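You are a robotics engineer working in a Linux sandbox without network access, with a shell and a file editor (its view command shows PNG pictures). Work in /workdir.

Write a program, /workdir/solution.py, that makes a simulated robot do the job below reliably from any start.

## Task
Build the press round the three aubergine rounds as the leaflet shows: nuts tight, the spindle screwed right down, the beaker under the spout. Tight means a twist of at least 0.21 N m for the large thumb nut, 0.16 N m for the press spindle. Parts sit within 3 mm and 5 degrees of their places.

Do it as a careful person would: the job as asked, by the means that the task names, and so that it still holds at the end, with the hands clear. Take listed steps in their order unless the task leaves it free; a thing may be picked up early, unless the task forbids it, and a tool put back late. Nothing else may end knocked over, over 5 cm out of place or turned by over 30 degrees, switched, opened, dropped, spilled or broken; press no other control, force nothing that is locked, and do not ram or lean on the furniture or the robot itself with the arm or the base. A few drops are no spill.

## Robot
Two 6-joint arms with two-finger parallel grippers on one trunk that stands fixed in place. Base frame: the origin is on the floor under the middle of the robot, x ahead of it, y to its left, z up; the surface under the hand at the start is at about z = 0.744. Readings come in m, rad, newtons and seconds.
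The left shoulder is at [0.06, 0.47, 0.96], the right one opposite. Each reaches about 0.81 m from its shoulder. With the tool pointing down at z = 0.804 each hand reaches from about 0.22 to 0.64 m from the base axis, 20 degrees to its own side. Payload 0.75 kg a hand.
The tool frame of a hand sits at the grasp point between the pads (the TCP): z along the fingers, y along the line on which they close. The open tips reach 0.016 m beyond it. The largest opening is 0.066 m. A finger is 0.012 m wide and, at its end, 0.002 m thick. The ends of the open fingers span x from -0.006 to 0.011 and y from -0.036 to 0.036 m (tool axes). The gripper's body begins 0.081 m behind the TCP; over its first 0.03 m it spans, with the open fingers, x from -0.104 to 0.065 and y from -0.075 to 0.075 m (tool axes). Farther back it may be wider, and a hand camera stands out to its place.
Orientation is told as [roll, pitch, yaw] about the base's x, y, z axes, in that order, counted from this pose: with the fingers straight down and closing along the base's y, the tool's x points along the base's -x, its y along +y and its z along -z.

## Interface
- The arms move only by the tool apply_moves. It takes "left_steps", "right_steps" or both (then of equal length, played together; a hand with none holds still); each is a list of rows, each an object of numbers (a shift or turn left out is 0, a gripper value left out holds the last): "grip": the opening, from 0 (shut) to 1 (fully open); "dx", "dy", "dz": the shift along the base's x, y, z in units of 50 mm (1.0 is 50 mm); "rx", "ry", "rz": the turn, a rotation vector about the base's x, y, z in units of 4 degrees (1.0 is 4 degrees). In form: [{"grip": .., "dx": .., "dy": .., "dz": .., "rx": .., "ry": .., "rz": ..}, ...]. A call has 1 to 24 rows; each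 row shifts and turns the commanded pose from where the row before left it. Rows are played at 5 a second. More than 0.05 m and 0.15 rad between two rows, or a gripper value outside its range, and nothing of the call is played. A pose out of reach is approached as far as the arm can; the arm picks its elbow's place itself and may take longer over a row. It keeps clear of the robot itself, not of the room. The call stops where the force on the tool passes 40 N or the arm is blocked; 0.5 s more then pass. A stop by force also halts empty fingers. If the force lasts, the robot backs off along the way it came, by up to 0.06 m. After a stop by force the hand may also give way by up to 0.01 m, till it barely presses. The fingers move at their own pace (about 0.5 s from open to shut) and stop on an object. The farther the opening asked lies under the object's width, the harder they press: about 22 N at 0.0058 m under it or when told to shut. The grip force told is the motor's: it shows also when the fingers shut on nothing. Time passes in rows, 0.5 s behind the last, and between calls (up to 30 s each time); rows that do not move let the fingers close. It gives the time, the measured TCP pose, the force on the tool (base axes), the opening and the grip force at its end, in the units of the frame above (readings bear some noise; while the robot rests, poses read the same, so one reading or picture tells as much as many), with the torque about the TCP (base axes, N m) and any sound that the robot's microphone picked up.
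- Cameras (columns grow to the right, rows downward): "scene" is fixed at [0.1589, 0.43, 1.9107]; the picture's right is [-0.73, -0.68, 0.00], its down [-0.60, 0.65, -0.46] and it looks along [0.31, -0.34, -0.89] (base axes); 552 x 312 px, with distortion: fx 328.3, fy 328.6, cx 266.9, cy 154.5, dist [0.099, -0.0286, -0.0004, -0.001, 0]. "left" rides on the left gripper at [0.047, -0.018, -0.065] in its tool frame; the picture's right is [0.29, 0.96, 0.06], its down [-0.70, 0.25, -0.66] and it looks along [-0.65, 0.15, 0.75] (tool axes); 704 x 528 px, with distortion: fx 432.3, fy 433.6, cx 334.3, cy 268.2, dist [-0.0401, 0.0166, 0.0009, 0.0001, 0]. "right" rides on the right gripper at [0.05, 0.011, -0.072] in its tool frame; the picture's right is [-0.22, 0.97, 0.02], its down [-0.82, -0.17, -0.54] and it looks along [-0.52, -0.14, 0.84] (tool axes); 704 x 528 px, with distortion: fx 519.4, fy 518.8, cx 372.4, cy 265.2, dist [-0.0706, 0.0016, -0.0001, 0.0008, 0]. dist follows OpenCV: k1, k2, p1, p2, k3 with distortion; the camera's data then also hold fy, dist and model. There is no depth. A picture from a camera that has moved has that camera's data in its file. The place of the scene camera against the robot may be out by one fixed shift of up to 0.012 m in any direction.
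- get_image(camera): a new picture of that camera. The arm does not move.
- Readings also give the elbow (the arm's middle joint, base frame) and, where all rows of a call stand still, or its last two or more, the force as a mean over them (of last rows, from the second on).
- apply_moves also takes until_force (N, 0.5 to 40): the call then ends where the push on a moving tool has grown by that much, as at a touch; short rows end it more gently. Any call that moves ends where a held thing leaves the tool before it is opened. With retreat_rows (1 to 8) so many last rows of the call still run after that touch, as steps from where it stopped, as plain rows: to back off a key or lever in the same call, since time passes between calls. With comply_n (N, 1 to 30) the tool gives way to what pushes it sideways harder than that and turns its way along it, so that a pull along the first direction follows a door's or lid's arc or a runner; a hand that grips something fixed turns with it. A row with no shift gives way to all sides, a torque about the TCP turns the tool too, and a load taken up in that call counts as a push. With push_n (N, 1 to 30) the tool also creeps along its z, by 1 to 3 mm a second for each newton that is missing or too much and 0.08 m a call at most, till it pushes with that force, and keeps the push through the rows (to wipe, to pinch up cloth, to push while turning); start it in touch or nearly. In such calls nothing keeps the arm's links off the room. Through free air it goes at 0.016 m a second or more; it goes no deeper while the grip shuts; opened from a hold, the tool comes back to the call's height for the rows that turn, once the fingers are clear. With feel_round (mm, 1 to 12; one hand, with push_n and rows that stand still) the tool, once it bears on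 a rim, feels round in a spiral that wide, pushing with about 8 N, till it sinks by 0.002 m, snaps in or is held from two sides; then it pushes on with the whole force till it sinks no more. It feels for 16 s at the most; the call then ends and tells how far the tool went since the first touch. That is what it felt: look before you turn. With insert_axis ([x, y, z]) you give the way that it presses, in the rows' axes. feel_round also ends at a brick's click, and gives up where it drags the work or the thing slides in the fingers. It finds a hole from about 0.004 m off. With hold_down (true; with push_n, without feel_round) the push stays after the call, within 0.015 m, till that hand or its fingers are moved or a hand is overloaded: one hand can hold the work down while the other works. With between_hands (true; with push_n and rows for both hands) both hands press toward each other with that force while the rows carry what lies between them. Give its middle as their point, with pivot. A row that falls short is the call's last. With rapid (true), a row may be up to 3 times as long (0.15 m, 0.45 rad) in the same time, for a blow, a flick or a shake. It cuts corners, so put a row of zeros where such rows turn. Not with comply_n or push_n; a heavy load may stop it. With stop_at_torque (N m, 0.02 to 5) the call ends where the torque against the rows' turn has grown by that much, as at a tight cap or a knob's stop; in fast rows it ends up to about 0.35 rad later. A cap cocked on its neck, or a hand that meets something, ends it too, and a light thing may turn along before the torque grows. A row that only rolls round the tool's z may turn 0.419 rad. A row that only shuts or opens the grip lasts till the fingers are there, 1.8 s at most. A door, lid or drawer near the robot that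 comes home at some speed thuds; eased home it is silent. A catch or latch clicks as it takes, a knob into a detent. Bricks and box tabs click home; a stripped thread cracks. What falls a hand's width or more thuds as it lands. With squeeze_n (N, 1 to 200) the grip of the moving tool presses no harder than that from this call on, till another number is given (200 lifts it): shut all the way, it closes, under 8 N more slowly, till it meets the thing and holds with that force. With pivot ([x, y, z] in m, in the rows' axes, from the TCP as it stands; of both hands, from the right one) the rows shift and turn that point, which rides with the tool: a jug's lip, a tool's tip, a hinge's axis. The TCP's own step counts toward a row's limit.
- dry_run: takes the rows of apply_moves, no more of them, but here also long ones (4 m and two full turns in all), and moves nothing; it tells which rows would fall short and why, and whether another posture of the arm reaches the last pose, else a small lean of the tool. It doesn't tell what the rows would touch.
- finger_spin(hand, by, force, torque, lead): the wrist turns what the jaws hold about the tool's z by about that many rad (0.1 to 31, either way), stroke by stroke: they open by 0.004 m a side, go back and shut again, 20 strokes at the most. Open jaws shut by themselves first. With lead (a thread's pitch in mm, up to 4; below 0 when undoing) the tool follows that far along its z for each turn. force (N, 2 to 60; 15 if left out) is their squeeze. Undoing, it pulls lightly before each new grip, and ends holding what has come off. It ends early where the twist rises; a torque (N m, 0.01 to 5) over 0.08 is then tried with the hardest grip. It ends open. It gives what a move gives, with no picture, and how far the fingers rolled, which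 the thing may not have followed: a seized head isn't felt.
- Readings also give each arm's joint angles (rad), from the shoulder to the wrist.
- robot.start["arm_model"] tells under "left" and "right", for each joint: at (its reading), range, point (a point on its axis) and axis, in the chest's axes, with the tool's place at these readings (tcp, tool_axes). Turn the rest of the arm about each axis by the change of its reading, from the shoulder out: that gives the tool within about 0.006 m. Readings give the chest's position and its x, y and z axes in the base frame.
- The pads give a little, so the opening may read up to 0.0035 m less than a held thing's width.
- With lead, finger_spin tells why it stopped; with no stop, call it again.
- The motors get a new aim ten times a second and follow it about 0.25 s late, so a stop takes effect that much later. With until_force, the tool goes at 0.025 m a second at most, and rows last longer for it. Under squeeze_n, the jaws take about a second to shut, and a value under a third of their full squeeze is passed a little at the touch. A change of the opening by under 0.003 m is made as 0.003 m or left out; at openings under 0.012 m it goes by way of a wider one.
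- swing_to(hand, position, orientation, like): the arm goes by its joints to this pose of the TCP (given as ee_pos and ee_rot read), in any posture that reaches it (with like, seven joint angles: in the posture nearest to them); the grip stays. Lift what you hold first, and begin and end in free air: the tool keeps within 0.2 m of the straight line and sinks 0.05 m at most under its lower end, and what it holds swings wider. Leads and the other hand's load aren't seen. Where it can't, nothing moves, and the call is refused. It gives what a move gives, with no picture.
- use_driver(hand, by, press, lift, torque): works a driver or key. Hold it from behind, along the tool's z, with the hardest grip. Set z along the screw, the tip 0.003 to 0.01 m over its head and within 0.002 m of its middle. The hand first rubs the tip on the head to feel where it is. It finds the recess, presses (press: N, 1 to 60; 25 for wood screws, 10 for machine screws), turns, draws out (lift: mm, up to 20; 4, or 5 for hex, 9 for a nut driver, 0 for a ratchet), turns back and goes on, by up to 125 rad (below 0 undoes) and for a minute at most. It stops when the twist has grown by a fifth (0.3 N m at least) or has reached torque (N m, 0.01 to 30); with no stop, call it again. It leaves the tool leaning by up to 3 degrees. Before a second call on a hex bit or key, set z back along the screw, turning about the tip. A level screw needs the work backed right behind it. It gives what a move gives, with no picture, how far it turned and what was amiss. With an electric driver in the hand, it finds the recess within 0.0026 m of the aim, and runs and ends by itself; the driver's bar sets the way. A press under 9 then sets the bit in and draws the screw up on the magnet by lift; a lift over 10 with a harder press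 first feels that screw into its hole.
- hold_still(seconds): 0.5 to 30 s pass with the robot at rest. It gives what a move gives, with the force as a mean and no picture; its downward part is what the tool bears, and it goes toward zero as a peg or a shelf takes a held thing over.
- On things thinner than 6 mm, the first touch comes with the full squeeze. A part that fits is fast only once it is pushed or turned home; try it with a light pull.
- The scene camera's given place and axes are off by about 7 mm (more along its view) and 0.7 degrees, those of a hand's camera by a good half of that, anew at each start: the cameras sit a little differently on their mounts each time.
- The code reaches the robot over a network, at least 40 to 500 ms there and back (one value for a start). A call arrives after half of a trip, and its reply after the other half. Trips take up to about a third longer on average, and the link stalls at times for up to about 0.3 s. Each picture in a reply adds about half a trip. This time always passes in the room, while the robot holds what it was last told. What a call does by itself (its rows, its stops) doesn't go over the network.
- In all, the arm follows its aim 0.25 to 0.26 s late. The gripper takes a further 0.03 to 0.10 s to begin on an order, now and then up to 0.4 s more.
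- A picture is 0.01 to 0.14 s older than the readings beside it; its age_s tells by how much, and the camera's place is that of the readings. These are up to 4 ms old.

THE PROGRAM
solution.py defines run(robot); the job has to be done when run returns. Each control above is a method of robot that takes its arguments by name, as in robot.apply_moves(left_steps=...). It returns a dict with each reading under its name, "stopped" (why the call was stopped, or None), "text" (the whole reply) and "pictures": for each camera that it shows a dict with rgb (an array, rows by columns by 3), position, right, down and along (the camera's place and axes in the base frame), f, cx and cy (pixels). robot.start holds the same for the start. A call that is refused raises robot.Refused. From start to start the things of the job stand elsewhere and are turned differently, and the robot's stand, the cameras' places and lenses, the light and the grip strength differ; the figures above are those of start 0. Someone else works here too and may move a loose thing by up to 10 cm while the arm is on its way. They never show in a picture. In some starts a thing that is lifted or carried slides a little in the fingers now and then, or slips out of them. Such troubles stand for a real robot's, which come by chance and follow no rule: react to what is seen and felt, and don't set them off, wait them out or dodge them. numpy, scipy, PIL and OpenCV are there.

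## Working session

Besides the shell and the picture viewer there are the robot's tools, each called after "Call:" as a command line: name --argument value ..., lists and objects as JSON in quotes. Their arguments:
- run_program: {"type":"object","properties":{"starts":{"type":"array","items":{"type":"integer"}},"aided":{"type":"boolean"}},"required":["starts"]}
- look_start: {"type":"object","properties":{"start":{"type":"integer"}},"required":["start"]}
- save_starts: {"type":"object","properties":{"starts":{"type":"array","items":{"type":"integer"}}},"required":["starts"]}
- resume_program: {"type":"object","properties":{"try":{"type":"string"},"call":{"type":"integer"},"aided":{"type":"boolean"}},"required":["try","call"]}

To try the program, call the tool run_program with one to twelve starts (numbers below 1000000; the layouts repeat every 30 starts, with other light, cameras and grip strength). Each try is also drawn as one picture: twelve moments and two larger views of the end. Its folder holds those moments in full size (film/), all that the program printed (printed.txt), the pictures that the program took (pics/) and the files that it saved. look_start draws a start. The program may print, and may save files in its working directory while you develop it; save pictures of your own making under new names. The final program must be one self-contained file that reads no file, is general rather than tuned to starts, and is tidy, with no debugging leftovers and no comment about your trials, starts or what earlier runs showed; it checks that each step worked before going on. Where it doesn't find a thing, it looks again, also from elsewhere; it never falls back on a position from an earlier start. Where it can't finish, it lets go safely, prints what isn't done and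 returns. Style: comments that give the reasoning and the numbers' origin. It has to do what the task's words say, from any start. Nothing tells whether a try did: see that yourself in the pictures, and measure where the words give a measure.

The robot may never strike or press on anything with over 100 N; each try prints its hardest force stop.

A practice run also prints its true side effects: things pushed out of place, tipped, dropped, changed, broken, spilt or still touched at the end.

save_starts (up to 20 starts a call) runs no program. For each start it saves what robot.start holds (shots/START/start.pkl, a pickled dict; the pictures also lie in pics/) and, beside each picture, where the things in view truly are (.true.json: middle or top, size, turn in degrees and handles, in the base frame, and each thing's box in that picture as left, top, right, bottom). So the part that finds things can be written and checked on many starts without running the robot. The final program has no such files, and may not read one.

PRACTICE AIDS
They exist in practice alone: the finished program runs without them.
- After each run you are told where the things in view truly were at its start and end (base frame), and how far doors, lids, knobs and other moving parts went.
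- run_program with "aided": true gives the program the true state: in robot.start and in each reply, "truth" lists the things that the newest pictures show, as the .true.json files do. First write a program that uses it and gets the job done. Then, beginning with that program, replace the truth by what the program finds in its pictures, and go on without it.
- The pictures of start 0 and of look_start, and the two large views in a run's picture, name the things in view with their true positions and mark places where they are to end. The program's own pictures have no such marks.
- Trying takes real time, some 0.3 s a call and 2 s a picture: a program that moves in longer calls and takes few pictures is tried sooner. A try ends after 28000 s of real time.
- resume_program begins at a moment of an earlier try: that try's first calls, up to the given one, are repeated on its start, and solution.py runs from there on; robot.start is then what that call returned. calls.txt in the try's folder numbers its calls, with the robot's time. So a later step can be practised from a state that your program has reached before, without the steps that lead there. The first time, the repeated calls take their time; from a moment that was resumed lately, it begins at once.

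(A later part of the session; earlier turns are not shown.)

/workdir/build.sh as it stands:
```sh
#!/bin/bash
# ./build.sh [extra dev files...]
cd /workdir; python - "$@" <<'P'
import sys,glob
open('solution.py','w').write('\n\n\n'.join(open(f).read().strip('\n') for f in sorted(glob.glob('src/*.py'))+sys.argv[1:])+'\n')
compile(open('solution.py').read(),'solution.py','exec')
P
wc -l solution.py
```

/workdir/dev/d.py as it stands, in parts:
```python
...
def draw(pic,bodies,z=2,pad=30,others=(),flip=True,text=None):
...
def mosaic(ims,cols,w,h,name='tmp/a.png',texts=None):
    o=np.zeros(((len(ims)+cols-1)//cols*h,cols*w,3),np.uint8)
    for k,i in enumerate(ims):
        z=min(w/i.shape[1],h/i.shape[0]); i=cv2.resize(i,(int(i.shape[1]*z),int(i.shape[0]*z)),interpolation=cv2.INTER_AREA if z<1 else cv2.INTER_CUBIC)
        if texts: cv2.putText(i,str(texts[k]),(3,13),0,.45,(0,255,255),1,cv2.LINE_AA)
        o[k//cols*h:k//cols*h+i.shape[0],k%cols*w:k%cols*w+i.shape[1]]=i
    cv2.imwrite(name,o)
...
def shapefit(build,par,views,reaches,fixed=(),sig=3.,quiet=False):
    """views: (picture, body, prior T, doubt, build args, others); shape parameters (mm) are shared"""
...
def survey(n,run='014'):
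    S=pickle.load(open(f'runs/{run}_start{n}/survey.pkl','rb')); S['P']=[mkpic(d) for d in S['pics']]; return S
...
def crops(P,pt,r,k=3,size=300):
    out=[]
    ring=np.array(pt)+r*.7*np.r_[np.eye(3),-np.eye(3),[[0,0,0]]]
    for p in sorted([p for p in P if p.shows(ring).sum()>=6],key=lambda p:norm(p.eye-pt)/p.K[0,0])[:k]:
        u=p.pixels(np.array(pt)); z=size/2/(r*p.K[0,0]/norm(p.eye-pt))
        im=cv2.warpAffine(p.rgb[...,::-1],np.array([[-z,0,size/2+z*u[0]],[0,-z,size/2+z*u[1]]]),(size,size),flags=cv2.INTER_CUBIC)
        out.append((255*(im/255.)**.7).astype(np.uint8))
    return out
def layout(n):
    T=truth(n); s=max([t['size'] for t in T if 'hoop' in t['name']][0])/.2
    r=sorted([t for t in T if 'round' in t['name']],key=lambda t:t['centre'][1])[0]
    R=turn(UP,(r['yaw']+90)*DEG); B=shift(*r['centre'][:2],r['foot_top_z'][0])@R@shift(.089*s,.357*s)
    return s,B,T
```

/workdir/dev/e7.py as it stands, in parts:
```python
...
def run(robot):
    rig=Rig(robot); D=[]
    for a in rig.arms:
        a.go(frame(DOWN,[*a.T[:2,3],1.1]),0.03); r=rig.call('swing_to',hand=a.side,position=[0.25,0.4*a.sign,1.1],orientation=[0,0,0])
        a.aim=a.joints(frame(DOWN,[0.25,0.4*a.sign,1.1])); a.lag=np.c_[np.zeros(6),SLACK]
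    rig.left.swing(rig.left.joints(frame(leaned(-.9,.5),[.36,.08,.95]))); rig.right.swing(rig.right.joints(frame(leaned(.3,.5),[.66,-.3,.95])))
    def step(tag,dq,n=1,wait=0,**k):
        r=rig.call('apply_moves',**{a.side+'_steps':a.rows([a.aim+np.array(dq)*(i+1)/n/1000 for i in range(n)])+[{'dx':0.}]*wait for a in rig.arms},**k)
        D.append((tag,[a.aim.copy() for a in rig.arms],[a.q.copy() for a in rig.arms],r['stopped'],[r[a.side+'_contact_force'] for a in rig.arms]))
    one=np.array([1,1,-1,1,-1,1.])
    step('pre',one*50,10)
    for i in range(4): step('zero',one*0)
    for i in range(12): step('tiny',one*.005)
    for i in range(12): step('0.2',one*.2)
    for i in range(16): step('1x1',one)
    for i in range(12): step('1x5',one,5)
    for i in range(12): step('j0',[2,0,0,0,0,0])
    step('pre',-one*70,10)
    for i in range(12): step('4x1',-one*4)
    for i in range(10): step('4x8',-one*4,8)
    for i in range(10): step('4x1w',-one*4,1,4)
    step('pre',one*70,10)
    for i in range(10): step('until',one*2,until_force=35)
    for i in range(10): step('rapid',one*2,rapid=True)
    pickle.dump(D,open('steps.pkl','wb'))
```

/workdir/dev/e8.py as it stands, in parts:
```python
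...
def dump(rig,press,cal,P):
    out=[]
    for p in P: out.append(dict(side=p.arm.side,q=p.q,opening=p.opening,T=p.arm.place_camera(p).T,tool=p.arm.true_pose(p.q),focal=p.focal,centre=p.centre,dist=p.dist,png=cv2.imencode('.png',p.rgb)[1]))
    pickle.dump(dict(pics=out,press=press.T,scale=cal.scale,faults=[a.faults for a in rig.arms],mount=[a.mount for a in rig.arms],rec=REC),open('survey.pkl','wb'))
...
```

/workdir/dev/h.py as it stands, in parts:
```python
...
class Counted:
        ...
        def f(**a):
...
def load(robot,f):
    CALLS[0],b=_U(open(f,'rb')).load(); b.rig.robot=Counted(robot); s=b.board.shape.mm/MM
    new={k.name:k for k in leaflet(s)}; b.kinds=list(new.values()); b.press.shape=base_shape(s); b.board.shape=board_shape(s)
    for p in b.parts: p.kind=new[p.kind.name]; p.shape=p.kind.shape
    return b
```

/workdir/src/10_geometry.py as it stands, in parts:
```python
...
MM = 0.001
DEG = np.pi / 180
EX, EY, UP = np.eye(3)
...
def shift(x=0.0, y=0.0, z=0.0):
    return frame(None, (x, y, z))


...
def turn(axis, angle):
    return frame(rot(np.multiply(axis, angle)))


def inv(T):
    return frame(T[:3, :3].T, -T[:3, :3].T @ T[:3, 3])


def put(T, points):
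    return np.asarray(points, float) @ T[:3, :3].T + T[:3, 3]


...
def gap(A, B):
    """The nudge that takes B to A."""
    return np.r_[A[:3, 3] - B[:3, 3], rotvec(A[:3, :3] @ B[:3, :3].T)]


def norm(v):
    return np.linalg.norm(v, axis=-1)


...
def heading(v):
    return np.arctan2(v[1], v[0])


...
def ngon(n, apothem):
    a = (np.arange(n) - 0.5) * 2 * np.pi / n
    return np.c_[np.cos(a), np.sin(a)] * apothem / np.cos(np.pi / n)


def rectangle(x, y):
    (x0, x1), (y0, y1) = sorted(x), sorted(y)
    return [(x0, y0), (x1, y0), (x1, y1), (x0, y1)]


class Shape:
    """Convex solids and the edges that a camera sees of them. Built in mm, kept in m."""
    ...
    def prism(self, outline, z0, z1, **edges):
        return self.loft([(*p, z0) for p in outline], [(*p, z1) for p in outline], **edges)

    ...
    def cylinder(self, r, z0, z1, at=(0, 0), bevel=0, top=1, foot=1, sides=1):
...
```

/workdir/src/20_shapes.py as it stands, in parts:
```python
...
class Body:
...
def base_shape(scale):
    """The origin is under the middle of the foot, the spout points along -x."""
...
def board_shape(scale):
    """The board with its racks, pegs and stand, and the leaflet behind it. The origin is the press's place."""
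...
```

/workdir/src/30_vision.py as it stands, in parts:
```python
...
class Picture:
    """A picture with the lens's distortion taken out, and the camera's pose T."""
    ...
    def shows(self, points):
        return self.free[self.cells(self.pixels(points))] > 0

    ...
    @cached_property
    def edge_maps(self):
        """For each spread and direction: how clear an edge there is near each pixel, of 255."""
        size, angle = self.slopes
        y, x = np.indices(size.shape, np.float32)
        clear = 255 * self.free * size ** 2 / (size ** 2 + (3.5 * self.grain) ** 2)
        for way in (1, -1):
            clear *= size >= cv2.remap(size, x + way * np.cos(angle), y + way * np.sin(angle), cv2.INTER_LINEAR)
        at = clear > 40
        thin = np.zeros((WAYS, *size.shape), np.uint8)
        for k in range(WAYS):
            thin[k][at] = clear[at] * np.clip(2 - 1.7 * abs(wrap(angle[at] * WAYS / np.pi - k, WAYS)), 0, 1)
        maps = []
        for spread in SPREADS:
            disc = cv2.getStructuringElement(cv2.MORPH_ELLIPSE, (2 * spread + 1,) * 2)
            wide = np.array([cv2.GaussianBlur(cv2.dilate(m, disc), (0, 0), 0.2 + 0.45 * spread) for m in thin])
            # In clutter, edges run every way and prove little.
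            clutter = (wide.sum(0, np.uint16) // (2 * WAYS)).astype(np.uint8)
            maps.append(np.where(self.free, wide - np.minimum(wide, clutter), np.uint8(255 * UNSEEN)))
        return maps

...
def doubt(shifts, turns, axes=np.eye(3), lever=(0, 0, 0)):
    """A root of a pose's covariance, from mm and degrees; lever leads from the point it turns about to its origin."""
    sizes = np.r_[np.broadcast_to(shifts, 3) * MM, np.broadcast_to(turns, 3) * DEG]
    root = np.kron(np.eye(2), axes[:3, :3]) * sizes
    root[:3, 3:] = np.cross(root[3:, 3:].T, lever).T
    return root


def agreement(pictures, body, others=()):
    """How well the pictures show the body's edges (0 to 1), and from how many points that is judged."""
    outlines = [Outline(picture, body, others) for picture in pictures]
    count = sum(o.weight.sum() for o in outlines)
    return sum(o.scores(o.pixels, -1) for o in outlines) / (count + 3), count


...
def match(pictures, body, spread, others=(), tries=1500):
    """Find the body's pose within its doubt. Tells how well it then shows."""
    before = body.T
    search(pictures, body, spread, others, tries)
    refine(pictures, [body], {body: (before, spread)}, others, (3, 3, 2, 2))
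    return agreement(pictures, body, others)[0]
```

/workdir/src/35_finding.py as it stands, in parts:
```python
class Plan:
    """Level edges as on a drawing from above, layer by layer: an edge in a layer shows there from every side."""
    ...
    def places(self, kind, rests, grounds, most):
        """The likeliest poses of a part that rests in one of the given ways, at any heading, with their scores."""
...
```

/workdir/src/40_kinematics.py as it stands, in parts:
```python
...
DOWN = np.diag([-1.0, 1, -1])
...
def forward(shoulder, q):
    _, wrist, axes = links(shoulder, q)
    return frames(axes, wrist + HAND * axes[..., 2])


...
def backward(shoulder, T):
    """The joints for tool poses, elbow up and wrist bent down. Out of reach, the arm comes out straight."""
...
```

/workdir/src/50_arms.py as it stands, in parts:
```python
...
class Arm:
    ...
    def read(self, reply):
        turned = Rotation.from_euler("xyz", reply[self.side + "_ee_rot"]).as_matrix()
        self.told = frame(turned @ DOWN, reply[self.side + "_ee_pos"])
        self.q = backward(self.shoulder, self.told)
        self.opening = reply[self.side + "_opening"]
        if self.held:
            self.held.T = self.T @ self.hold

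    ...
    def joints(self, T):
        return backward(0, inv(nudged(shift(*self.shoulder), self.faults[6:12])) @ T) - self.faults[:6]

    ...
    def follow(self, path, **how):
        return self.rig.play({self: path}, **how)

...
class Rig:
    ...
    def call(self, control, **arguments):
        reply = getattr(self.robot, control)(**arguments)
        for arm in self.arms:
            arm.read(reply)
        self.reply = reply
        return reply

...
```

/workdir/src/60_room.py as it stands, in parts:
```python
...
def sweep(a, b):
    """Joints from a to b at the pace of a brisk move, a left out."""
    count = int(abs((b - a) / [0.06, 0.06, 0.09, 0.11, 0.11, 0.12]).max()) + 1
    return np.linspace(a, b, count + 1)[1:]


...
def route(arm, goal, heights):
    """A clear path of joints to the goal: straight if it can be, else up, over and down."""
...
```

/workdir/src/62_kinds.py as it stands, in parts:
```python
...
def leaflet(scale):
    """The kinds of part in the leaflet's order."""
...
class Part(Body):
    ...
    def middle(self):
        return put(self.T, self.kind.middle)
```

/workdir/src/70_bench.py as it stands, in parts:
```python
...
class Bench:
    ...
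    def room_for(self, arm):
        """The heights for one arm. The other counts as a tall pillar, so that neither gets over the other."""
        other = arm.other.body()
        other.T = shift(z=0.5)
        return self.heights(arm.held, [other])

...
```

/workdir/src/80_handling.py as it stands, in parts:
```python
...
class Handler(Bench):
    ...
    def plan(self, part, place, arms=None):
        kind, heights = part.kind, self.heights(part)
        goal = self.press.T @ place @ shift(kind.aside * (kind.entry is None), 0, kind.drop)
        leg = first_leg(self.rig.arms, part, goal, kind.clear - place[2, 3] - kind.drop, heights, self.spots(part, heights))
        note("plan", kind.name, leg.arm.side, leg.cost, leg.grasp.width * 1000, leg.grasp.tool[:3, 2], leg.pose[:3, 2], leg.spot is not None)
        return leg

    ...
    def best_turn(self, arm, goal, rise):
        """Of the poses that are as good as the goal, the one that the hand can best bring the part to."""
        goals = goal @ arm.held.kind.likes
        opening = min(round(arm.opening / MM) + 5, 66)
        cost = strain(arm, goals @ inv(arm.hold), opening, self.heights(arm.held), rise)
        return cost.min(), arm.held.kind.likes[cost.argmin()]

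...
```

```bash
cd /workdir && cat >> dev/d.py <<'E'
def note(*a,show=None): print(*a)
class _U(pickle.Unpickler):
    def persistent_load(s,k): return globals()[k]
def cp(f):
    n,b=_U(open(f if f.endswith('pkl') else 'runs/%s/cp_%s.pkl'%tuple(f.split('/')),'rb')).load(); s=b.board.shape.mm/MM
    new={k.name:k for k in leaflet(s)}; b.kinds=list(new.values()); b.press.shape=base_shape(s); b.board.shape=board_shape(s)
    for p in b.parts: p.kind=new[p.kind.name]; p.shape=p.kind.shape
    return b
E
cat > tmp/t.py <<'E'
exec(open('dev/d.py').read())
b=cp('016_start0/stave2'); k=b.kinds[3]
b2=cp('016_start0/hoop0')
order=b2.order(b2.kinds[3]); print([round(heading(p[:2,3])/DEG) for p in order])
pl=order[3]
part=min([p for p in b.parts if p.kind is k],key=lambda p:norm(p.middle[:2]-[.45,.257]))
leg=b.plan(part,pl); arm=leg.arm
arm.q=arm.joints(shift(z=.025)@leg.pose); arm.opening=.0235
arm.held,arm.hold=part,inv(leg.grasp.tool)
clear=k.clear-pl[2,3]
c,like=b.best_turn(arm,b.press.T@pl@shift(0,0,k.drop),clear-k.drop); print(c)
T=b.press.T@pl@shift(k.aside,0,clear)@like@inv(arm.hold)
print(T, arm.q, arm.joints(T))
print(np.array(route(arm,arm.joints(T),b.room_for(arm)))[::3])
d=json.load(open('runs/016_start0/pics/567_left.json')); d['rgb']=np.zeros((528,704,3)); p=Picture(d); print(backward(arm.shoulder,p.T@inv(arm.told_mount)))
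E
python tmp/t.py; python -c "
import pickle
s=pickle.load(open('/workdir/shots/0/start.pkl','rb'))
print(s['arm_model']['left']['range'])"
```

```text
[-45, 0, 45, 135, 90, -90, -135, -180]
plan stave left 2.674131714815724 24.433586647885978 [ 0.6088  0.     -0.7934] [-0.606  -0.0683 -0.7925] False
1.4771165757144367
[[-0.6146  0.6349  0.472   0.4383]
 [ 0.5117  0.784  -0.3926  0.0645]
 [-0.6035  0.0004 -0.7864  1.0113]
 [ 0.      0.      0.      1.    ]] [-0.3746  0.8348  1.0126 -0.2855  1.874   2.7029] [-0.8663  0.281   1.5034  0.164   0.7008 -0.2291]
[[-0.3744  0.7937  0.9532 -0.2968  1.9698  2.6708]
 [-0.3947  0.7021  0.9762 -0.2879  1.9837  2.526 ]
 [-0.4562  0.6472  1.0449 -0.2289  1.8163  2.1666]
 [-0.5177  0.5923  1.1137 -0.17    1.649   1.8072]
 [-0.5792  0.5374  1.1825 -0.1111  1.4817  1.4479]
 [-0.6407  0.4824  1.2512 -0.0521  1.3143  1.0885]
 [-0.7023  0.4275  1.32    0.0068  1.147   0.7292]
 [-0.7638  0.3726  1.3888  0.0657  0.9797  0.3698]
 [-0.8253  0.3177  1.4575  0.1247  0.8123  0.0104]
 [-0.8642  0.2829  1.5011  0.162   0.7063 -0.2172]]
[-0.728   0.2274  1.9372 -0.7418  0.1942  1.156 ]
[[-3.05433, 3.05433], [-1.81514, 1.22173], [0.0, 0.0], [0.03491, 3.10669], [-3.05433, 3.05433], [-1.8326, 2.19911], [-3.05433, 3.05433]]
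```

```bash
cd /workdir && cat > dev/r3.py <<'E'
def run(robot):
    b=load(robot,'/workdir/runs/015_start0/cp_survey.pkl')
    for arm in b.rig.arms:
        q=np.array([-0.3*arm.sign,0.4,0.95,-0.29,1.3,0]); 
        arm.follow([*sweep(arm.q,q),q])
        aim=arm.aim.copy()
        for r in np.arange(-3,3.01,.5):
            arm.aim=aim.copy()
            qs=[aim]+[np.r_[aim[:5],r*k] for k in (.5,1)]+[np.r_[aim[:4],p,r] for p in np.arange(1.5,2.2,.04)]
            rows=[dict(zip(("dx","dy","dz","rx","ry","rz"),map(float,gap(forward(0,y),forward(0,x))/np.repeat([.05,4*DEG],3)))) for x,y in zip(qs,qs[1:])]
            note(arm.side,r,robot.dry_run(**{arm.side+'_steps':rows})['text'][:260].replace('\n',' '))
        arm.aim=aim
    arm=b.rig.left
    q=np.array([-0.3,0.4,0.95,-0.29,1.6,2.7]); arm.follow([*sweep(arm.q,q),q])
    q2=np.array([-0.3,0.4,0.95,-0.29,2.15,2.7]); arm.follow([*sweep(q,q2),*sweep(q2,q)])
    note(b.rig.reply['text']); note(arm.q, list(b.rig.reply))
    r=b.rig.call('apply_moves',left_steps=[{'dx':0.0}]*2); note(arm.q,r['text'][:300])
E
./build.sh dev/h.py dev/r3.py
```

```text
1787 solution.py
```

Call:
resume_program --try "015_start0" --call 62

```text
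start 0: the program ran to its end; ended at 144 s after 31 calls; force stops 0; side effects: none; picture: runs/017_start0/film.png
truly, at the start (base frame, m): aubergine round middle [0.483, -0.12, 0.764], turned -15.0 degrees; aubergine round middle [0.494, -0.216, 0.764], turned -85.0 degrees; aubergine round middle [0.502, -0.3, 0.764], turned -85.0 degrees; post sleeve middle [0.552, -0.322, 0.779], turned 158.0 degrees; post sleeve middle [0.656, -0.395, 0.768], turned 140.0 degrees; press hoop middle [0.688, -0.216, 0.762], turned -90.0 degrees; press stave middle [0.455, 0.201, 0.803], turned 95.0 degrees; press stave middle [0.45, 0.257, 0.803], turned 95.0 degrees; press stave middle [0.42, 0.312, 0.803], turned 110.0 degrees; press stave middle [0.44, 0.37, 0.803], turned -85.0 degrees; press stave middle [0.496, 0.212, 0.803], turned 90.0 degrees; press stave middle [0.54, 0.253, 0.803], turned 114.0 degrees; press stave middle [0.508, 0.319, 0.803], turned 92.0 degrees; press stave middle [0.525, 0.376, 0.803], turned 103.0 degrees; pressing plate middle [0.571, -0.185, 0.774], turned 66.0 degrees; press crossbar middle [0.614, 0.328, 0.763], turned -85.0 degrees
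truly, at the end (base frame, m): aubergine round middle [0.483, -0.12, 0.764], turned -15.0 degrees; aubergine round middle [0.494, -0.216, 0.764], turned -85.0 degrees; aubergine round middle [0.502, -0.3, 0.764], turned -85.0 degrees; post sleeve middle [0.552, -0.322, 0.779], turned 158.0 degrees; post sleeve middle [0.656, -0.395, 0.768], turned 140.0 degrees; press hoop middle [0.688, -0.216, 0.762], turned -90.0 degrees; press stave middle [0.455, 0.201, 0.803], turned 95.0 degrees; press stave middle [0.45, 0.257, 0.803], turned 95.0 degrees; press stave middle [0.42, 0.312, 0.803], turned 110.0 degrees; press stave middle [0.496, 0.212, 0.803], turned 90.0 degrees; press stave middle [0.54, 0.253, 0.803], turned 114.0 degrees; press stave middle [0.525, 0.376, 0.803], turned 103.0 degrees; pressing plate middle [0.571, -0.185, 0.774], turned 66.0 degrees; press crossbar middle [0.614, 0.328, 0.763], turned -85.0 degrees; drip beaker middle [0.598, -0.116, 0.773], turned -124.0 degrees; large thumb nut middle [0.627, 0.189, 0.763], turned 46.0 degrees
```

```bash
cd /workdir && cat runs/017*/log.txt
```

```text
63 7s left -3.000 every row is in reach 
63 7s left -2.500 every row is in reach 
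63 7s left -2.000 every row is in reach 
63 7s left -1.500 every row is in reach 
63 8s left -1.000 every row is in reach 
63 8s left -0.500 every row is in reach 
63 8s left 0.000 every row is in reach 
63 8s left 0.500 every row is in reach 
63 8s left 1.000 every row is in reach 
63 8s left 1.500 every row is in reach 
63 8s left 2.000 every row is in reach 
63 8s left 2.500 every row is in reach 
63 8s left 3.000 every row is in reach 
64 12s right -3.000 every row is in reach 
64 12s right -2.500 every row is in reach 
64 12s right -2.000 every row is in reach 
64 12s right -1.500 every row is in reach 
64 12s right -1.000 every row is in reach 
64 12s right -0.500 every row is in reach 
64 12s right 0.000 every row is in reach 
64 12s right 0.500 every row is in reach 
64 12s right 1.000 every row is in reach 
64 12s right 1.500 every row is in reach 
64 13s right 2.000 every row is in reach 
64 13s right 2.500 every row is in reach 
64 13s right 3.000 every row is in reach 
66 19s clock: 143.4
left_ee_pos: [0.522, 0.2673, 1.0906]
left_ee_rot: [0.34, 0.05, -3.03]
left_contact_force: [5.1, -1.5, 6.0]
left_torque: [0.07, 0.33, -0.1]
left_opening: 0.066
left_grip_force: 0.0
left_joint angles: [0.298, 0.405, 0.0, 0.941, 0.291, 1.606, -2.702]
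left_elbow: [0.225, 0.419, 1.2121]
right_ee_pos: [0.6087, -0.3567, 1.1083]
right_ee_rot: [-0.321, -0.473, 0.386]
right_contact_force: [-16.7, -4.4, -6.8]
right_torque: [-0.03, 0.39, -0.03]
right_opening: 0.066
right_grip_force: 0.1
right_joint angles: [0.304, 0.408, 0.0, 0.944, -0.293, 1.307, 0.002]
right_elbow: [0.2259, -0.4181, 1.212]
left joints allow a turn about the tool's z of: [0.349, -5.76]
chest position: [0.0, -0.0001, 0.9599]
chest axes: [[1.0, 0.0, 0.0], [0.0, 1.0, 0.0], [0.0, 0.0, 1.0]] 
66 19s [-0.3   0.41  0.94 -0.29  1.61  2.7 ] ['stopped', 'text', 'clock', 'left_ee_pos', 'left_ee_rot', 'left_contact_force', 'left_torque', 'left_opening', 'left_grip_force', 'left_joint angles', 'left_elbow', 'right_ee_pos', 'right_ee_rot', 'right_contact_force', 'right_torque', 'right_opening', 'right_grip_force', 'right_joint angles', 'right_elbow', "left joints allow a turn about the tool's z of", 'chest position', 'chest axes', 'pictures'] 
67 20s [-0.3   0.41  0.94 -0.29  1.6   2.7 ] clock: 144.4
left_ee_pos: [0.5229, 0.2674, 1.0909]
left_ee_rot: [0.342, 0.056, -3.028]
left_contact_force: [5.2, -1.3, 6.2]
left_mean force: [5.12, -1.66, 5.76]
left_torque: [0.07, 0.39, -0.07]
left_opening: 0.066
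left_grip_force: 0.1
left_joint angles: [0.298, 0.405, 0.0, 0.941, 0.291, 1.6, -2.702] 
```

```bash
cd /workdir && cat > dev/r3.py <<'E'
def run(robot):
    b=load(robot,'/workdir/runs/015_start0/cp_survey.pkl')
    arm=b.rig.left
    q=np.array([-0.3,0.4,0.95,-0.29,1.6,2.7]); arm.follow([*sweep(arm.q,q),q])
    q2=np.array([-0.3,0.4,0.95,-0.29,2.5,2.7]); arm.follow([*sweep(q,q2),*sweep(q2,q)])
    note(b.rig.reply['text'][:500]); note(arm.q, list(b.rig.reply),b.rig.reply['stopped'])
    r=b.rig.call('apply_moves',left_steps=[{'dx':0.0}]*2); note(arm.q,r['text'][:200])
    arm.aim=arm.q.copy(); arm.follow([*sweep(arm.q,q),q],touching=True); note(arm.q-q,b.rig.reply['text'][:200])
    # timing of rapid moves and swing_to
    q3=np.array([0.3,-0.2,1.5,0,1.6,0])
    t=b.rig.reply['clock']
    T=forward(arm.shoulder,q3); r=b.rig.call('swing_to',hand='left',position=list(map(float,T[:3,3])),orientation=list(map(float,Rotation.from_matrix(T[:3,:3]@DOWN).as_euler('xyz'))))
    note('swing',r['clock']-t,(arm.q-q3)*1000,r['text'][:100]); t=r['clock']; arm.aim=q3
    arm.follow([*sweep(arm.q,q),q]); note('rows',b.rig.reply['clock']-t); t=b.rig.reply['clock']
    qs=np.linspace(arm.aim,q3,9)
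    rows=[dict(zip(("dx","dy","dz","rx","ry","rz"),map(float,gap(forward(0,y),forward(0,x))/np.repeat([.05,4*DEG],3)))) for x,y in zip(qs,qs[1:])]
    r=b.rig.call('apply_moves',left_steps=rows,rapid=True); note('rapid',r['clock']-t,(arm.q-q3)*1000,r['text'][:100])
    note(list(r['pictures']))
E
./build.sh dev/h.py dev/r3.py
```

```text
1788 solution.py
```

Call:
resume_program --try "015_start0" --call 62

```text
start 0: the program ran to its end; ended at 157 s after 9 calls; force stops 0; side effects: none; picture: runs/018_start0/film.png
truly, at the start (base frame, m): aubergine round middle [0.483, -0.12, 0.764], turned -15.0 degrees; aubergine round middle [0.494, -0.216, 0.764], turned -85.0 degrees; aubergine round middle [0.502, -0.3, 0.764], turned -85.0 degrees; post sleeve middle [0.552, -0.322, 0.779], turned 158.0 degrees; post sleeve middle [0.656, -0.395, 0.768], turned 140.0 degrees; press hoop middle [0.688, -0.216, 0.762], turned -90.0 degrees; press stave middle [0.455, 0.201, 0.803], turned 95.0 degrees; press stave middle [0.45, 0.257, 0.803], turned 95.0 degrees; press stave middle [0.42, 0.312, 0.803], turned 110.0 degrees; press stave middle [0.44, 0.37, 0.803], turned -85.0 degrees; press stave middle [0.496, 0.212, 0.803], turned 90.0 degrees; press stave middle [0.54, 0.253, 0.803], turned 114.0 degrees; press stave middle [0.508, 0.319, 0.803], turned 92.0 degrees; press stave middle [0.525, 0.376, 0.803], turned 103.0 degrees; pressing plate middle [0.571, -0.185, 0.774], turned 66.0 degrees; press crossbar middle [0.614, 0.328, 0.763], turned -85.0 degrees
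truly, at the end (base frame, m): aubergine round middle [0.483, -0.12, 0.764], turned -15.0 degrees; aubergine round middle [0.494, -0.216, 0.764], turned -85.0 degrees; aubergine round middle [0.502, -0.3, 0.764], turned -85.0 degrees; post sleeve middle [0.552, -0.322, 0.779], turned 158.0 degrees; post sleeve middle [0.656, -0.395, 0.768], turned 140.0 degrees; press hoop middle [0.688, -0.216, 0.762], turned -90.0 degrees; press stave middle [0.455, 0.201, 0.803], turned 95.0 degrees; press stave middle [0.45, 0.257, 0.803], turned 95.0 degrees; press stave middle [0.42, 0.312, 0.803], turned 110.0 degrees; press stave middle [0.44, 0.37, 0.803], turned -85.0 degrees; press stave middle [0.496, 0.212, 0.803], turned 90.0 degrees; press stave middle [0.54, 0.253, 0.803], turned 114.0 degrees; press stave middle [0.508, 0.319, 0.803], turned 92.0 degrees; press stave middle [0.525, 0.376, 0.803], turned 103.0 degrees; pressing plate middle [0.571, -0.185, 0.774], turned 66.0 degrees; press crossbar middle [0.614, 0.328, 0.763], turned -85.0 degrees
```

```bash
cd /workdir && cat runs/018*/log.txt; ls runs/016_start0/pics | wc -l;  ls runs/018_start0/pics | wc -l
```

```text
65 13s clock: 138.0
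left_ee_pos: [0.4149, 0.3108, 1.0985]
left_ee_rot: [0.108, -0.466, 3.135]
left_contact_force: [7.0, -2.5, 5.0]
left_torque: [-0.23, -0.33, 0.14]
left_opening: 0.066
left_grip_force: 0.0
left_joint angles: [0.302, 0.401, 0.0, 0.958, 0.29, 2.182, -2.704]
left_elbow: [0.2239, 0.419, 1.2128]
left hand out of reach, approached as far as the arm can: row 7 (row 7: joint 5 at its end (1 is at the shoulder); short by 0.02 m and 0.105 rad)
right_ee_pos: [0.2647, -0.5565, 1.0814]
right_ee_rot 
65 13s [-0.3   0.4   0.96 -0.29  2.18  2.7 ] ['stopped', 'text', 'clock', 'left_ee_pos', 'left_ee_rot', 'left_contact_force', 'left_torque', 'left_opening', 'left_grip_force', 'left_joint angles', 'left_elbow', 'left hand out of reach, approached as far as the arm can', 'right_ee_pos', 'right_ee_rot', 'right_contact_force', 'right_torque', 'right_opening', 'right_grip_force', 'right_joint angles', 'right_elbow', "left joints allow a turn about the tool's z of", 'chest position', 'chest axes', 'pictures'] None 
66 13s [-0.3   0.4   0.96 -0.29  2.18  2.7 ] clock: 138.9
left_ee_pos: [0.4149, 0.3108, 1.0985]
left_ee_rot: [0.108, -0.467, 3.135]
left_contact_force: [6.6, -3.5, 4.2]
left_mean force: [7.3, -2.87, 4.46]
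left_torque: [-0.2, -0.32, 0.14]
left_op 
67 16s [ 0.01  0.06 -0.21  0.01 -0.15  0.02] clock: 141.7
left_ee_pos: [0.5773, 0.2569, 1.1435]
left_ee_rot: [0.47, 0.328, -2.97]
left_contact_force: [-5.2, 2.6, -5.8]
left_torque: [0.11, 0.38, -0.14]
left_opening: 0.066
left_grip_force: 0.1
lef 
68 18s swing 2.700 [-3.59 28.41 -1.88 -4.31 -2.94  1.26] clock: 144.4
left_ee_pos: [0.3871, 0.5689, 1.1432]
left_ee_rot: [-0.004, -0.218, 0.295]
left_contact 
70 27s rows 10.700 
71 29s rapid 2.200 [ 23.8   27.34   0.26 -23.16 -14.22  43.29] clock: 157.3
left_ee_pos: [0.3871, 0.5748, 1.1434]
left_ee_rot: [-0.013, -0.229, 0.279]
left_contact 
71 29s [] 
194
0ls: cannot access 'runs/018_start0/pics': No such file or directory
```

```bash
cd /workdir && cat > tmp/t.py <<'E'
exec(open('dev/d.py').read())
ims=[];tx=[]
for n in (0,3,6,9,10,13,14,22):
    S=survey(n); 
    if n==0: print(S.keys())
    s,B,T=layout(n)
    P=[p for p in S['P'] if p.side=='left']
    pt=put(B,np.array([.155,.37,.015])*s)
    c=crops(P,pt,.09,3); ims+=c+[c[0]*0]*(3-len(c)); tx+=[n]*3
mosaic(ims,6,270,270,texts=tx)
E
python tmp/t.py
```

```text
dict_keys(['pics', 'press', 'scale', 'faults', 'mount', 'rec', 'P'])
```

View /workdir/tmp/a.png

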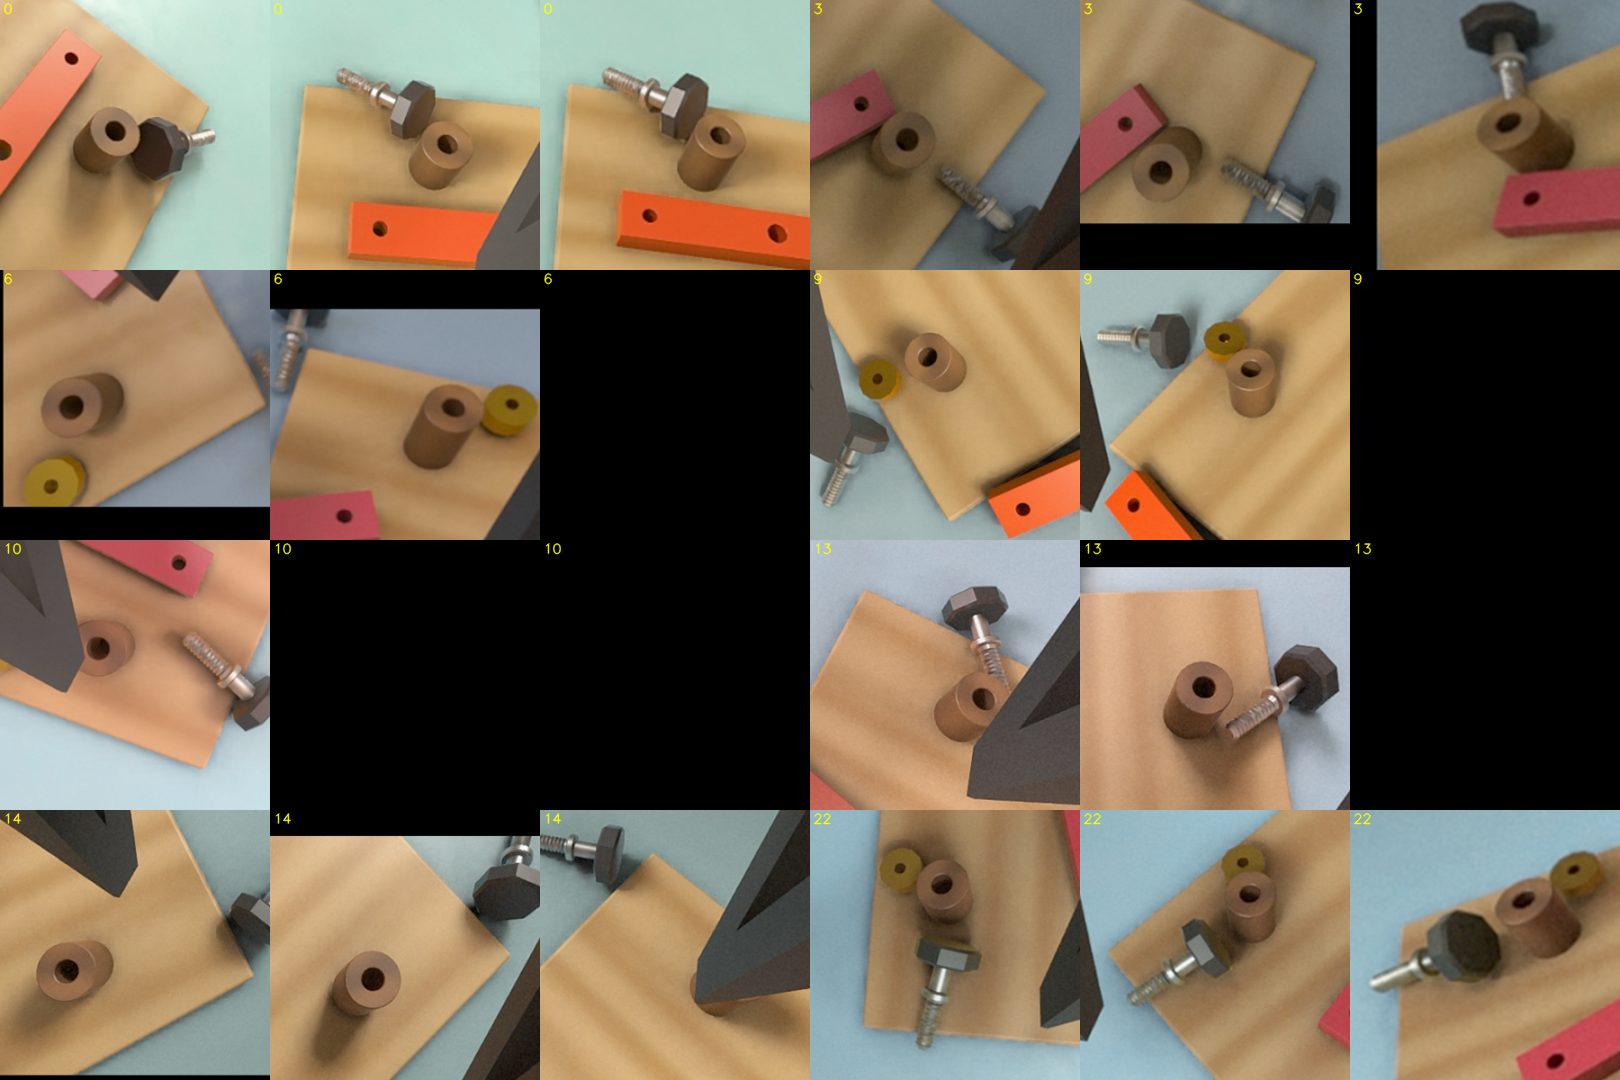

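```bash
cd /workdir && cat > tmp/t.py <<'E'
exec(open('dev/d.py').read())
ims=[];tx=[];out={}
for n in (0,3,6,9,10,13,14,22):
    S=survey(n); s=S['scale']; B=S['press']
    P=[p for p in S['P'] if p.side=='left']
    k=leaflet(s)[7]; board=Body(board_shape(s),B)
    corners = put(B, [(*p, 0) for p in rectangle((-0.19, 0.29), (0.06, 0.6))])
    plan=Plan(P,corners.min(0)[:2],corners.max(0)[:2]); t=time.time()
    C=plan.places(k,k.rests[1:4],np.linspace(B[2,3]-.012*s,B[2,3],3),4); print(n,time.time()-t)
    for d,T in C[:3]:
        part=Part(k,T)
        pics=sorted([p for p in P if p.shows(put(T,k.points)).mean()>.3],key=lambda p:norm(p.eye-part.middle))[:6]
        sc=match(pics,part,doubt((2,2,3),(7,7,8),lever=T[:3,3]-part.middle),[board],800)
        if not pics: ims.append(np.zeros((9,9,3),np.uint8)); tx.append(''); continue
        ims.append(draw(max(pics,key=lambda p:p.shows(put(T,k.points)).mean()),[part],3,others=[board])); tx.append(f'{n} {d:.2f} {sc:.2f}')
        out.setdefault(n,part.T)
pickle.dump(out,open('tmp/spin.pkl','wb'))
mosaic(ims,6,270,250,texts=tx)
E
python tmp/t.py
```

```text
0 7.493257999420166
3 6.534971237182617
6 5.59096622467041
9 5.479419231414795
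10 5.7249720096588135
13 6.997567415237427
14 6.096098899841309
22 7.218806266784668
```

View /workdir/tmp/a.png

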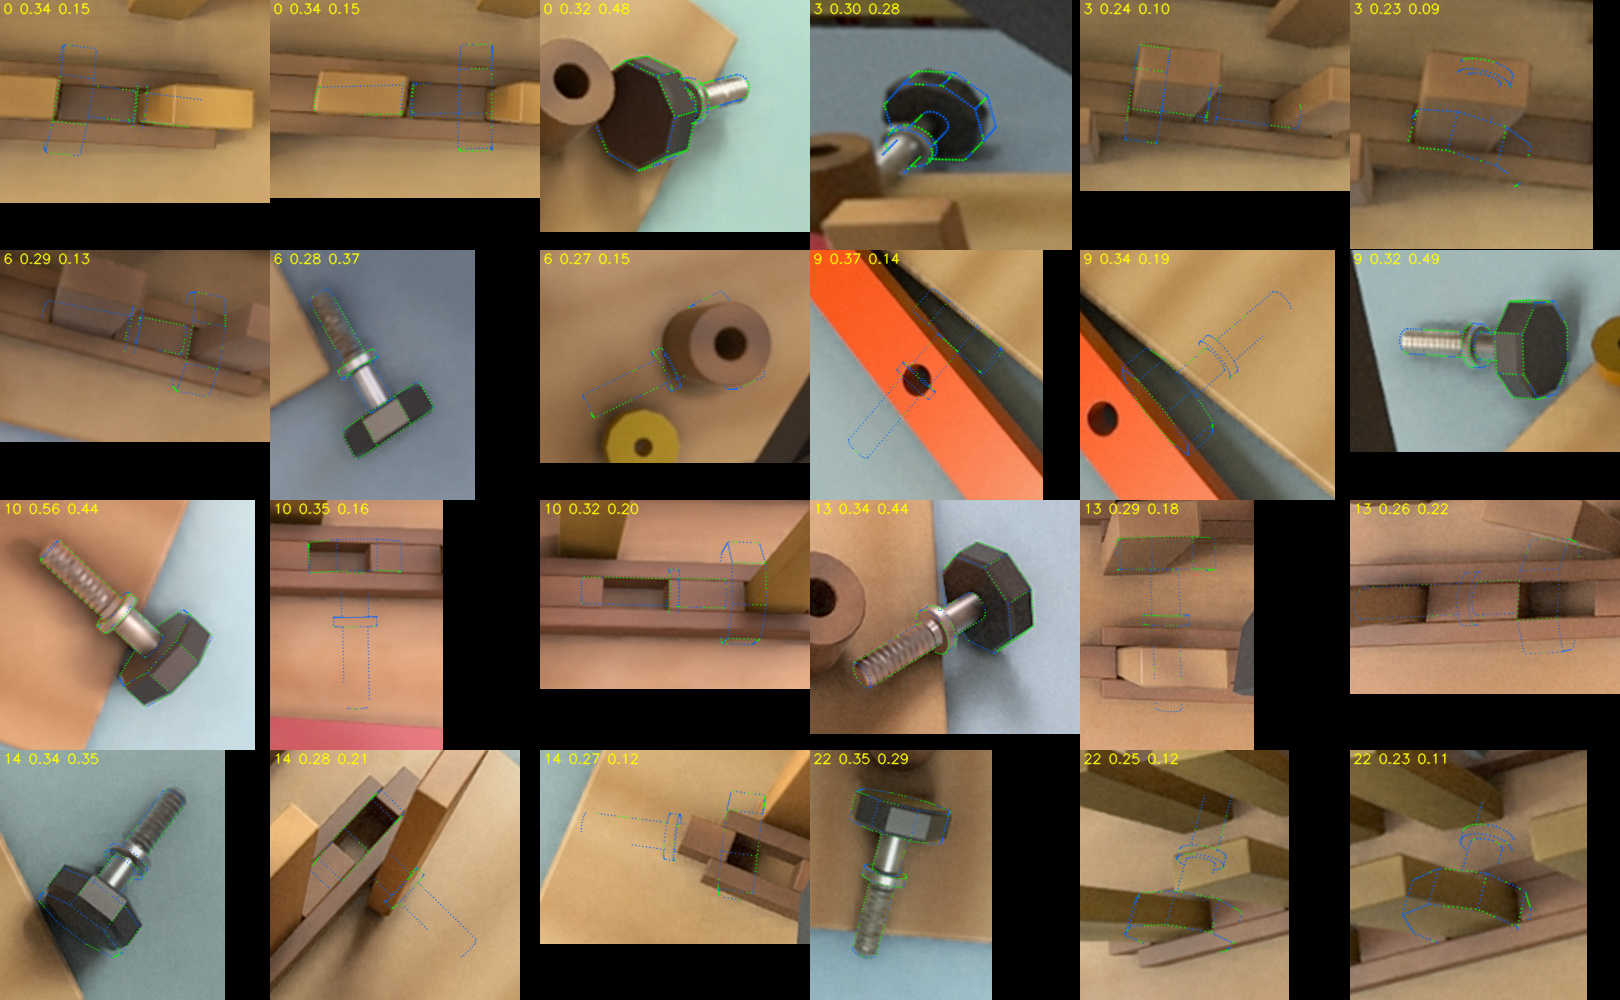

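```bash
cd /workdir && cat > tmp/t.py <<'E'
exec(open('dev/d.py').read())
ims=[];tx=[];views=[]
def build(p,s):
    shape = Shape(s, 1.5).cylinder(p.rt, 0, p.lt, bevel=1, top=0).cylinder(p.rc, p.lt, p.zc)
    return shape.cylinder(p.rn, p.zc, p.z0, top=0.5, foot=0.5).prism(ngon(8, p.ap), p.z0, p.z1, bevel=0.3)
for n in (0,3,6,9,10,13,14,22):
    S=survey(n); s=S['scale']; B=S['press']
    P=[p for p in S['P'] if p.side=='left']
    k=leaflet(s)[7]; board=Body(board_shape(s),B)
    corners = put(B, [(*p, 0) for p in rectangle((0.05, 0.32), (0.22, 0.55))])
    plan=Plan(P,corners.min(0)[:2],corners.max(0)[:2]); best=(0,)
    for d,T in plan.places(k,k.rests[1:4],np.linspace(B[2,3]-.012*s,B[2,3],3),3):
      for r in (-15,0,15):
        part=Part(k,T@turn(UP,r*DEG))
        pics=sorted([p for p in P if p.shows(put(T,k.points)).mean()>.3],key=lambda p:norm(p.eye-part.middle))[:6]
        sc=match(pics,part,doubt((2,2,3),(7,7,8),lever=T[:3,3]-part.middle),[board],1500)
        if sc+d>best[0]: best=(sc+d,part,pics)
    _,part,pics=best
    for p in P: p.__dict__.pop('edge_maps',0)
    views.append((pics,part,part.T,doubt(5,8),(s,),[board]))
par=dict(rt=5.6,lt=36,rc=9.6,zc=40,rn=6,z0=59.5,z1=73,ap=20.2)
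shapefit(build,par,views,(4,4,3,3,2,2,2))
for pics,part,*_ in views:
    print(agreement(pics,part,_[-1])[0], np.degrees(np.arccos(part.T[2,2])), part.T[:3,3], (put(part.T,np.concatenate(part.shape.corners))[:,2].min()-_[-1][0].T[2,3])*1000)
    for p in pics[:3]: ims.append(draw(p,[part],3))
    for p in pics: p.__dict__.pop('edge_maps',0)
mosaic(ims,6,270,250)
E
python tmp/t.py; grep -ho '{"name": "[a-z ]*\(nut\|spindle\|beaker\)[^}]*}' -r shots/*/pics/*.true.json | head -5; python - <<'E'
import json,glob
for f in sorted(glob.glob('/workdir/shots/*/pics/*.true.json')):
    for t in json.load(open(f))['things']:
        if any(w in t['name'] for w in ('nut','spindle','beaker')): print(f[15:],t)
E
```

```text
rt=5.51, lt=35.39, rc=9.56, zc=39.63, rn=5.95, z0=58.83, z1=72.54, ap=20.06
0.4728818377875655 74.25345139866627 [0.7159 0.4497 0.7609] -2.606774557164293
0.3229829360856489 84.02335608648306 [0.677  0.4342 0.7475] -12.236130700764347
0.3953135051301842 76.8146497518621 [0.7169 0.4401 0.7448] -13.735497151140974
0.4876037105555461 78.03010188131343 [0.8114 0.3775 0.7476] -13.215445311490548
0.4295611149535798 90.98339878661854 [0.6901 0.3935 0.7697] -11.885926707282724
0.43927086931323084 92.1486412356397 [0.6779 0.3019 0.7558] -13.880933020346653
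0.3570422268450477 76.30398895209763 [0.6966 0.6051 0.7531] -11.942038399109345
0.3500853998567948 73.96692527551306 [0.6141 0.6042 0.7625] -1.493840951861447
```

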